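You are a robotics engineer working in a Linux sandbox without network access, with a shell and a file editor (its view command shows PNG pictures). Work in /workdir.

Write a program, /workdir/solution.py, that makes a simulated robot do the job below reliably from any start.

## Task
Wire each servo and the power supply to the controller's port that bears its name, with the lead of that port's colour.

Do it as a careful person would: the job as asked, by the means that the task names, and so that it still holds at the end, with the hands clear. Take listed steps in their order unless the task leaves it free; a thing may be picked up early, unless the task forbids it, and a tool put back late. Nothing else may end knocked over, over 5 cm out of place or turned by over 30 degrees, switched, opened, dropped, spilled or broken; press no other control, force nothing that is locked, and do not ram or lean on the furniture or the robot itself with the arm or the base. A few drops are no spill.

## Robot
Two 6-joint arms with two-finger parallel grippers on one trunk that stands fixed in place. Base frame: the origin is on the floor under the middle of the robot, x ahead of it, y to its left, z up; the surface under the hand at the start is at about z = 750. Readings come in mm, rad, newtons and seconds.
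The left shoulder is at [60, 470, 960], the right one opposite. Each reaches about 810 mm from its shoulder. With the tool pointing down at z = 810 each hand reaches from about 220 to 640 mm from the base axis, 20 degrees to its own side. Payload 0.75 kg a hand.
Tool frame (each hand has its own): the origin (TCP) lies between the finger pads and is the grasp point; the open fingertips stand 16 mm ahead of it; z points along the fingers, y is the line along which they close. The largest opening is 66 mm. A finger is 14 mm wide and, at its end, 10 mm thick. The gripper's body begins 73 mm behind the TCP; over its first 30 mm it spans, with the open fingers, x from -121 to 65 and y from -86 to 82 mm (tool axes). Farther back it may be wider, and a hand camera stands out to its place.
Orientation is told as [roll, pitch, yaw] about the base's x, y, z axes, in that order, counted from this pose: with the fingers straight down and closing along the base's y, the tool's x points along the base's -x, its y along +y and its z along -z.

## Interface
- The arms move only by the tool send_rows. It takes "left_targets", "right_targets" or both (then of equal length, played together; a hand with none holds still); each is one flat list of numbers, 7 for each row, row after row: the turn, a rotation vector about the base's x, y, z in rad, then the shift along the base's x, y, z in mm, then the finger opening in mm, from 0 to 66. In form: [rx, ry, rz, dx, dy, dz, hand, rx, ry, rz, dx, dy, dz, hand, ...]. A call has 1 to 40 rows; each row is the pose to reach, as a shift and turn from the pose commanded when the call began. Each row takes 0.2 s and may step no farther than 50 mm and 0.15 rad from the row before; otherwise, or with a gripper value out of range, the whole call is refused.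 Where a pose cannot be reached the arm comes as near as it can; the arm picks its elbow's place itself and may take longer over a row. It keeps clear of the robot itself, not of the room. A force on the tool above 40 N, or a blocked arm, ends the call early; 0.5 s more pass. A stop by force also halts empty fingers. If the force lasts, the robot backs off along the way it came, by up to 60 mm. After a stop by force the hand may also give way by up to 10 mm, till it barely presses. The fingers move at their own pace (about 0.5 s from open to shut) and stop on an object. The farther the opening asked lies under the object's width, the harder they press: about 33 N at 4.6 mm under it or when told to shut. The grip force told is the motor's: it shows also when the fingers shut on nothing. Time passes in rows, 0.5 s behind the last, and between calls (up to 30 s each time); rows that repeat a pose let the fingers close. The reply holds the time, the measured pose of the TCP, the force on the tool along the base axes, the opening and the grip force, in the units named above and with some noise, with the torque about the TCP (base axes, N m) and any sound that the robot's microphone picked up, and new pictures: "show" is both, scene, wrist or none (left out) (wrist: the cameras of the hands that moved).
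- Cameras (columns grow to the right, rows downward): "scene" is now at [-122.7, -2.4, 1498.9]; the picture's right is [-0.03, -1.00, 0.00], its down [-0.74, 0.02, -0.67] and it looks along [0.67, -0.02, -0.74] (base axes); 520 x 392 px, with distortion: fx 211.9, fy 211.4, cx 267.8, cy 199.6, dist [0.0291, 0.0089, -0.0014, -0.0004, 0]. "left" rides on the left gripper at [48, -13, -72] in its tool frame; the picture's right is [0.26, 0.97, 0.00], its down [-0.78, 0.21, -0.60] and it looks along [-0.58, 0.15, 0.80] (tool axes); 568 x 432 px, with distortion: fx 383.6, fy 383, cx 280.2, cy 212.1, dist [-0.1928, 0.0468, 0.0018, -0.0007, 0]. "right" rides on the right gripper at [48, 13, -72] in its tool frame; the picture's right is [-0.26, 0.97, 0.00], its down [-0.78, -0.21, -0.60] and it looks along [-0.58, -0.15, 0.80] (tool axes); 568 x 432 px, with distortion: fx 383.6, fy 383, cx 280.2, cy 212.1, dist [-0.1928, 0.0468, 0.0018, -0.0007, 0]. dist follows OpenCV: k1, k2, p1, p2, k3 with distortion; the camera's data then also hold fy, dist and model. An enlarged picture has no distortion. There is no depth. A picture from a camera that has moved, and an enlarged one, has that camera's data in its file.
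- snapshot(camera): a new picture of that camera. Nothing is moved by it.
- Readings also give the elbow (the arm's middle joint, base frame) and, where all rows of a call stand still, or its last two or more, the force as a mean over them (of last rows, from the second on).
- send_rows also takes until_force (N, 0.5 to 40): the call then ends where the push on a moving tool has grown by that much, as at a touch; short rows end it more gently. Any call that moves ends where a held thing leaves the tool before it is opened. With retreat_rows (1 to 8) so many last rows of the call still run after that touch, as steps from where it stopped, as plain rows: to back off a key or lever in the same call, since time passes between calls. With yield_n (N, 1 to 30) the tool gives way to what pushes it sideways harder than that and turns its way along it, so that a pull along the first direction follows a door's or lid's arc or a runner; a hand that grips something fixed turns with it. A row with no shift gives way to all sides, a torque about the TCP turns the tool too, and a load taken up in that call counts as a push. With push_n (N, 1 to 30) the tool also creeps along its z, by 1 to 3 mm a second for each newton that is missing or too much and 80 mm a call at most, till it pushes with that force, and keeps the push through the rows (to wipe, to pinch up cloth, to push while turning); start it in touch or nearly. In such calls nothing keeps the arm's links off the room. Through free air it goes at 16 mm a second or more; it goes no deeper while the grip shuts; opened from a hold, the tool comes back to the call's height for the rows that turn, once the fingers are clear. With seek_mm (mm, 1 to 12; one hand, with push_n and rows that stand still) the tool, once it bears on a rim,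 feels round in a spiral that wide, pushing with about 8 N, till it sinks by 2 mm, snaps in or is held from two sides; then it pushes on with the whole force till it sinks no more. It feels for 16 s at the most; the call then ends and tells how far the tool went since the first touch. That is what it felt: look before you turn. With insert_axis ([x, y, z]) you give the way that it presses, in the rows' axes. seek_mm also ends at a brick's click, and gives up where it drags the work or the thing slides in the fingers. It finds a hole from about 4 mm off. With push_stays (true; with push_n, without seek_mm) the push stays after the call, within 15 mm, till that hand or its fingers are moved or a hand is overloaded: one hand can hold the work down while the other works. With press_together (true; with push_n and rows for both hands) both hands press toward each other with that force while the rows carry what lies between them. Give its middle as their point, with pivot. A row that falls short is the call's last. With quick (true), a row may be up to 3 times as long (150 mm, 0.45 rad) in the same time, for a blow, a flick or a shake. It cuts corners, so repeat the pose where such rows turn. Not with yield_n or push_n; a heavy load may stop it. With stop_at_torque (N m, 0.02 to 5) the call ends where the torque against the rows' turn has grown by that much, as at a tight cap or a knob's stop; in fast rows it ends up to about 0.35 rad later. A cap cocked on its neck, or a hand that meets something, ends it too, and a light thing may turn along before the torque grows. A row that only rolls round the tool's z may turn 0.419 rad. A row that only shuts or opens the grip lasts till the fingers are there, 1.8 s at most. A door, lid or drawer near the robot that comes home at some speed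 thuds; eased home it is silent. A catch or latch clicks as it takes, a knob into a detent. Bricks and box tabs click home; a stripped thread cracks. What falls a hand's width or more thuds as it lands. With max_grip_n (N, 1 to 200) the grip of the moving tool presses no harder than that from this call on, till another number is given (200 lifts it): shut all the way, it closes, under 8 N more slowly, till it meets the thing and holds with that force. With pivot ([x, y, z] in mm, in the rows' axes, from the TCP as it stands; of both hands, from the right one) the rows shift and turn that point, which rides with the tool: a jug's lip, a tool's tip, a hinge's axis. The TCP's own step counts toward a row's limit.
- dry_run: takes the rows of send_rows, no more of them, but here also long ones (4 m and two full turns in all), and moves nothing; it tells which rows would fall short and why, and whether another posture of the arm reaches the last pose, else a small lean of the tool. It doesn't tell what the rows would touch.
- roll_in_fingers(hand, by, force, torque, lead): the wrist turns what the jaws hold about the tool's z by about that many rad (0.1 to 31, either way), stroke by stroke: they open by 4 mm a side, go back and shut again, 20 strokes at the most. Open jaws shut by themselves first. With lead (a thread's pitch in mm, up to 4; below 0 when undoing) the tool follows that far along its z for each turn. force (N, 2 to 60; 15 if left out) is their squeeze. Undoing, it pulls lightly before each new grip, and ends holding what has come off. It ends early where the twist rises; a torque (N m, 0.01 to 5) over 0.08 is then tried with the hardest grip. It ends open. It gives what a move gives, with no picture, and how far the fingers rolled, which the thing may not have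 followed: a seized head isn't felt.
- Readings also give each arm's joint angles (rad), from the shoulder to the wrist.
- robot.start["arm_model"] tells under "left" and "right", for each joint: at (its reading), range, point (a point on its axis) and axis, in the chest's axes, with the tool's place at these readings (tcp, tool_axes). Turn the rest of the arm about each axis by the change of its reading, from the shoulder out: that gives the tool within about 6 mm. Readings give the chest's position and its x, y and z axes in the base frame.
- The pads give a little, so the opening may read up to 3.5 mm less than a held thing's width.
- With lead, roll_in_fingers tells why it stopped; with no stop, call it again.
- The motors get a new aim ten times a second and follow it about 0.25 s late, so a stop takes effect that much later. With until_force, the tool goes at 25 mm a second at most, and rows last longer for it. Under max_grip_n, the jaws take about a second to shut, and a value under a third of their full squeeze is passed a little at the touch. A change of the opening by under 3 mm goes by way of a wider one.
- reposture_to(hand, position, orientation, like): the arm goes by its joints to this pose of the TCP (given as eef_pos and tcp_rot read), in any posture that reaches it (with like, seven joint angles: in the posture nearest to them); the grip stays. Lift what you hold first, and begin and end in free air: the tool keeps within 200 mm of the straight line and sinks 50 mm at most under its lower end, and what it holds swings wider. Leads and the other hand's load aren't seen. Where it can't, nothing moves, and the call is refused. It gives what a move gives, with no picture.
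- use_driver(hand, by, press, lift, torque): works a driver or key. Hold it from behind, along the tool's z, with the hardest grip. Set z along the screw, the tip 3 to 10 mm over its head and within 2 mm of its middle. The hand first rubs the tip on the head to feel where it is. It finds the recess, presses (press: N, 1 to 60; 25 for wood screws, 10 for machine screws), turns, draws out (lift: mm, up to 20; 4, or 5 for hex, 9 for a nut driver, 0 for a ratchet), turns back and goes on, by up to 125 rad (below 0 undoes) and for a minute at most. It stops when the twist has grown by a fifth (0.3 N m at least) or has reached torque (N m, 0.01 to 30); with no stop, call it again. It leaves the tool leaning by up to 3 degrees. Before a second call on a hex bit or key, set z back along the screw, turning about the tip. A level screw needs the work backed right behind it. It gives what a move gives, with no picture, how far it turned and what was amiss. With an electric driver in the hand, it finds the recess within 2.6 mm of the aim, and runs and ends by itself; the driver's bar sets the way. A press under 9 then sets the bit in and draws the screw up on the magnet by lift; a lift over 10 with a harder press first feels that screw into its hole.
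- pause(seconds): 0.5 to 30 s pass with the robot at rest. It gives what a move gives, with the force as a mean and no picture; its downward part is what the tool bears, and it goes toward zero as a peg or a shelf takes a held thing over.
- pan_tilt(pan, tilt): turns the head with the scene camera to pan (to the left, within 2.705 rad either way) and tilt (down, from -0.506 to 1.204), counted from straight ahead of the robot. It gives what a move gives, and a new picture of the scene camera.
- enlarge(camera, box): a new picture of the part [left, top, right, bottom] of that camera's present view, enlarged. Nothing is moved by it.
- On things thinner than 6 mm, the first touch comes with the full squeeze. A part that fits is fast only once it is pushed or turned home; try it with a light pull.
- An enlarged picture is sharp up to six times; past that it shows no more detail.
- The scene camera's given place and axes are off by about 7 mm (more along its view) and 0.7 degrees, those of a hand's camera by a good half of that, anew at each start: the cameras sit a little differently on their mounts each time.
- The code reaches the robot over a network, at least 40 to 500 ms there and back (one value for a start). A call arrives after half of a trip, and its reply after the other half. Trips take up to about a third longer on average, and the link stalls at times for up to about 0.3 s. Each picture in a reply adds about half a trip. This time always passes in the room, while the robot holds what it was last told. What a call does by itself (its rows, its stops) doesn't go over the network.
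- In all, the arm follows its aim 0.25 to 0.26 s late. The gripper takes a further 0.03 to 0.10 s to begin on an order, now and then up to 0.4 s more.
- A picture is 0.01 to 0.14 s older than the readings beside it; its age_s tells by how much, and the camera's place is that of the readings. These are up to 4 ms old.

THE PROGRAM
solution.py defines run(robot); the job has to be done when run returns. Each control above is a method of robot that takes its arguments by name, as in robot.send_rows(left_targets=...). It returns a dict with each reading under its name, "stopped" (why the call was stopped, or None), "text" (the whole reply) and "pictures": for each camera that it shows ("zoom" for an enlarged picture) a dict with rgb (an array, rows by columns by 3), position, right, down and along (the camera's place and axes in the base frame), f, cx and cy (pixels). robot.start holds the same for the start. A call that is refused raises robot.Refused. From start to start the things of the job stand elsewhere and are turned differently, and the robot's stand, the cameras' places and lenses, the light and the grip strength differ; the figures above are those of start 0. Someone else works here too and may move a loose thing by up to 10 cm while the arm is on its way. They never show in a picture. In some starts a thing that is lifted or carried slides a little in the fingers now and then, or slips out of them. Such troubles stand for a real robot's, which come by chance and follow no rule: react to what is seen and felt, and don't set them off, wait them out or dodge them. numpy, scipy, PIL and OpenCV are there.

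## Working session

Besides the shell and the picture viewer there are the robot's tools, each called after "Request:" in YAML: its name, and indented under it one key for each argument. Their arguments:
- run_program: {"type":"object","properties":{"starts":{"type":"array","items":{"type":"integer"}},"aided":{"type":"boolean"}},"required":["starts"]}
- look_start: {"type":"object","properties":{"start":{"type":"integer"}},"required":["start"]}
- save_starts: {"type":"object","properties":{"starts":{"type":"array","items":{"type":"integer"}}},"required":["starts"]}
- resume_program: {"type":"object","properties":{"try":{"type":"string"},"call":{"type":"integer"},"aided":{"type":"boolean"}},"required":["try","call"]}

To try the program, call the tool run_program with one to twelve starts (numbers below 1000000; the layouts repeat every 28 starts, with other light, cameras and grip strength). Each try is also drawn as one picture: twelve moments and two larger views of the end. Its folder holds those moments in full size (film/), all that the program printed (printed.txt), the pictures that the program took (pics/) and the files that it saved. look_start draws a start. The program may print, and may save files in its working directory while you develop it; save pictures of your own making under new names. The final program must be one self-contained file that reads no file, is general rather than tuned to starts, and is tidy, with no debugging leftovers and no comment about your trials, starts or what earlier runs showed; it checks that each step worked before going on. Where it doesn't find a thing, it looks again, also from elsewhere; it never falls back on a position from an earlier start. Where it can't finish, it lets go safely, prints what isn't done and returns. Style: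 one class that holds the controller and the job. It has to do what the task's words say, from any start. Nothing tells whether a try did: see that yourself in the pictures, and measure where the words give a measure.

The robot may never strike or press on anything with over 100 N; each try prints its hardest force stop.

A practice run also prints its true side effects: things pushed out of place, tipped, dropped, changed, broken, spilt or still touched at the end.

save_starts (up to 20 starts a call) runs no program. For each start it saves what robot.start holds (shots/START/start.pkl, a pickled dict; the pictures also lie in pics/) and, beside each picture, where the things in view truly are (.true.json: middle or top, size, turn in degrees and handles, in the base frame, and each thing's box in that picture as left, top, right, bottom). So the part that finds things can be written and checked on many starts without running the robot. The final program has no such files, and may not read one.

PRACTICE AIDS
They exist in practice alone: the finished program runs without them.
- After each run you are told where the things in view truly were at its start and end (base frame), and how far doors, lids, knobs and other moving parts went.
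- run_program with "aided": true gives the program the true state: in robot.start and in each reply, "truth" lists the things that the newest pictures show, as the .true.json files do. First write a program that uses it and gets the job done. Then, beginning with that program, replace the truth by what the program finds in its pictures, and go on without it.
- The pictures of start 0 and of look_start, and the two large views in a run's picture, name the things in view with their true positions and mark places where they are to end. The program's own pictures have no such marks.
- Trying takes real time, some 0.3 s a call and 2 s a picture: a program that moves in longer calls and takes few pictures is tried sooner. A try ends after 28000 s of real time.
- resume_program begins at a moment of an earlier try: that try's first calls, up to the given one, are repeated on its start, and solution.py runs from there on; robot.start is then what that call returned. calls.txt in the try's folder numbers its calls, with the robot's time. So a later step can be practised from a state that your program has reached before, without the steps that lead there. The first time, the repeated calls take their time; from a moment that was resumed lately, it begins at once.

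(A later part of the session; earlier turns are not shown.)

View /workdir/view/ends.png

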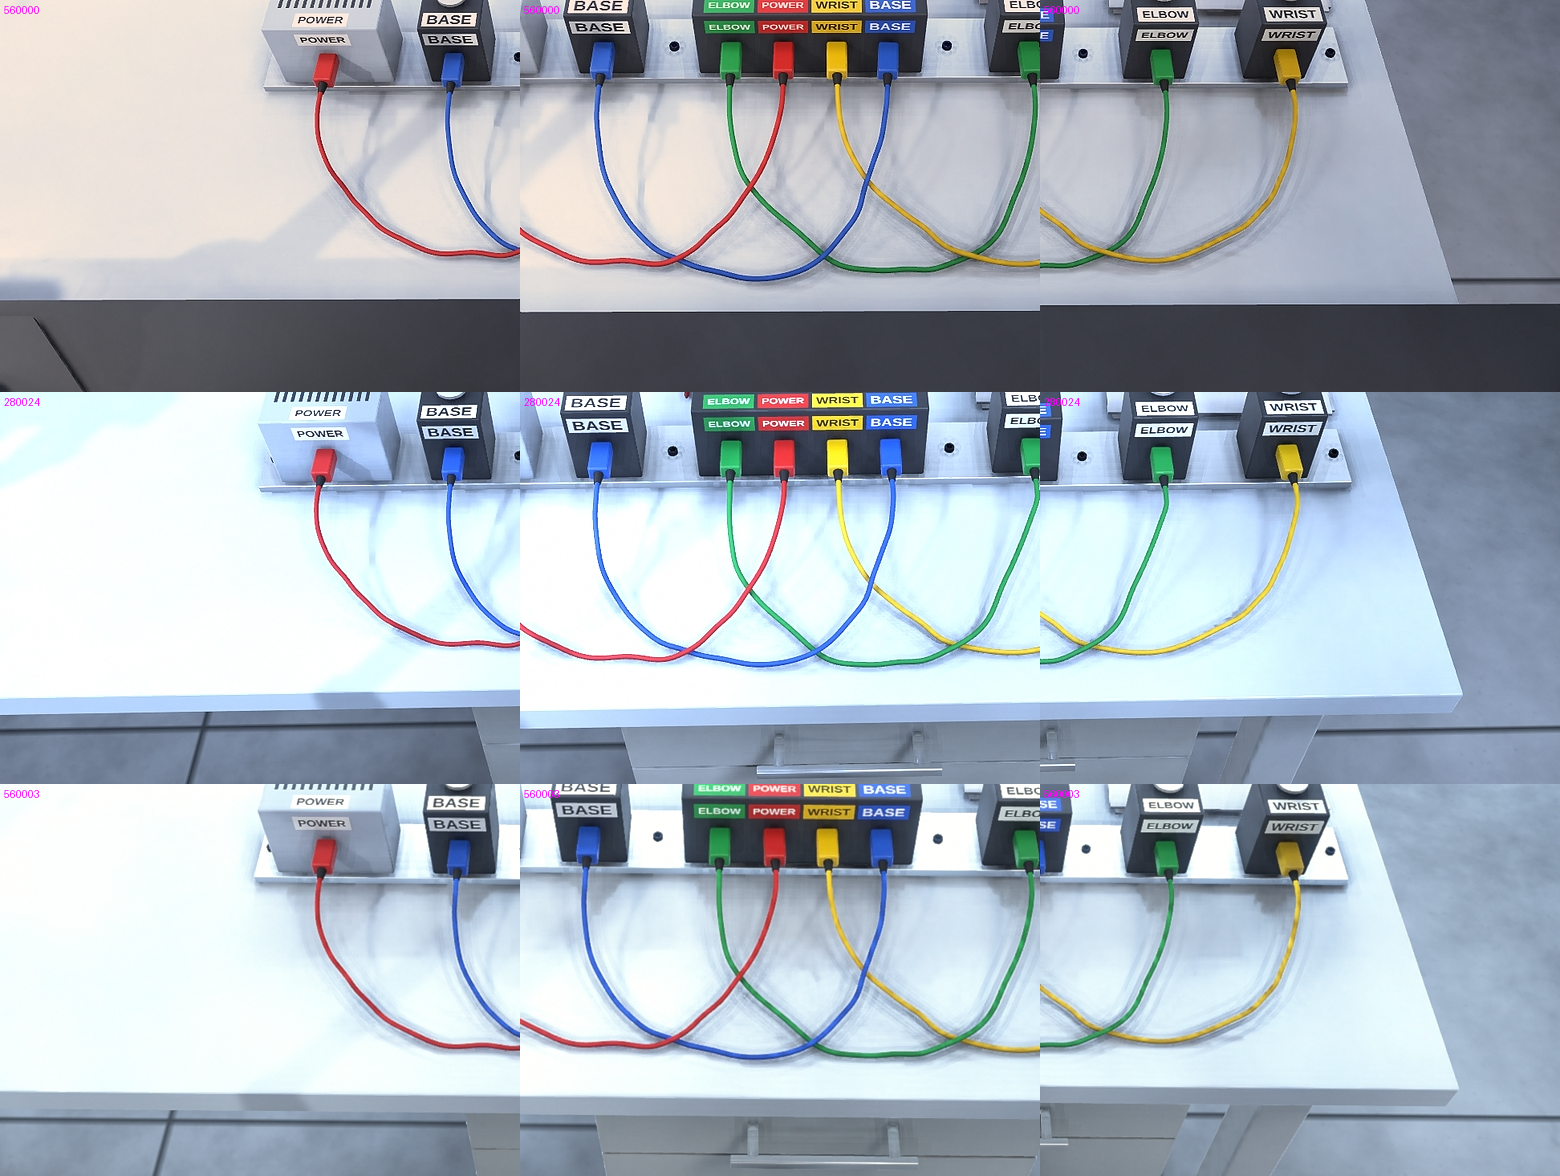

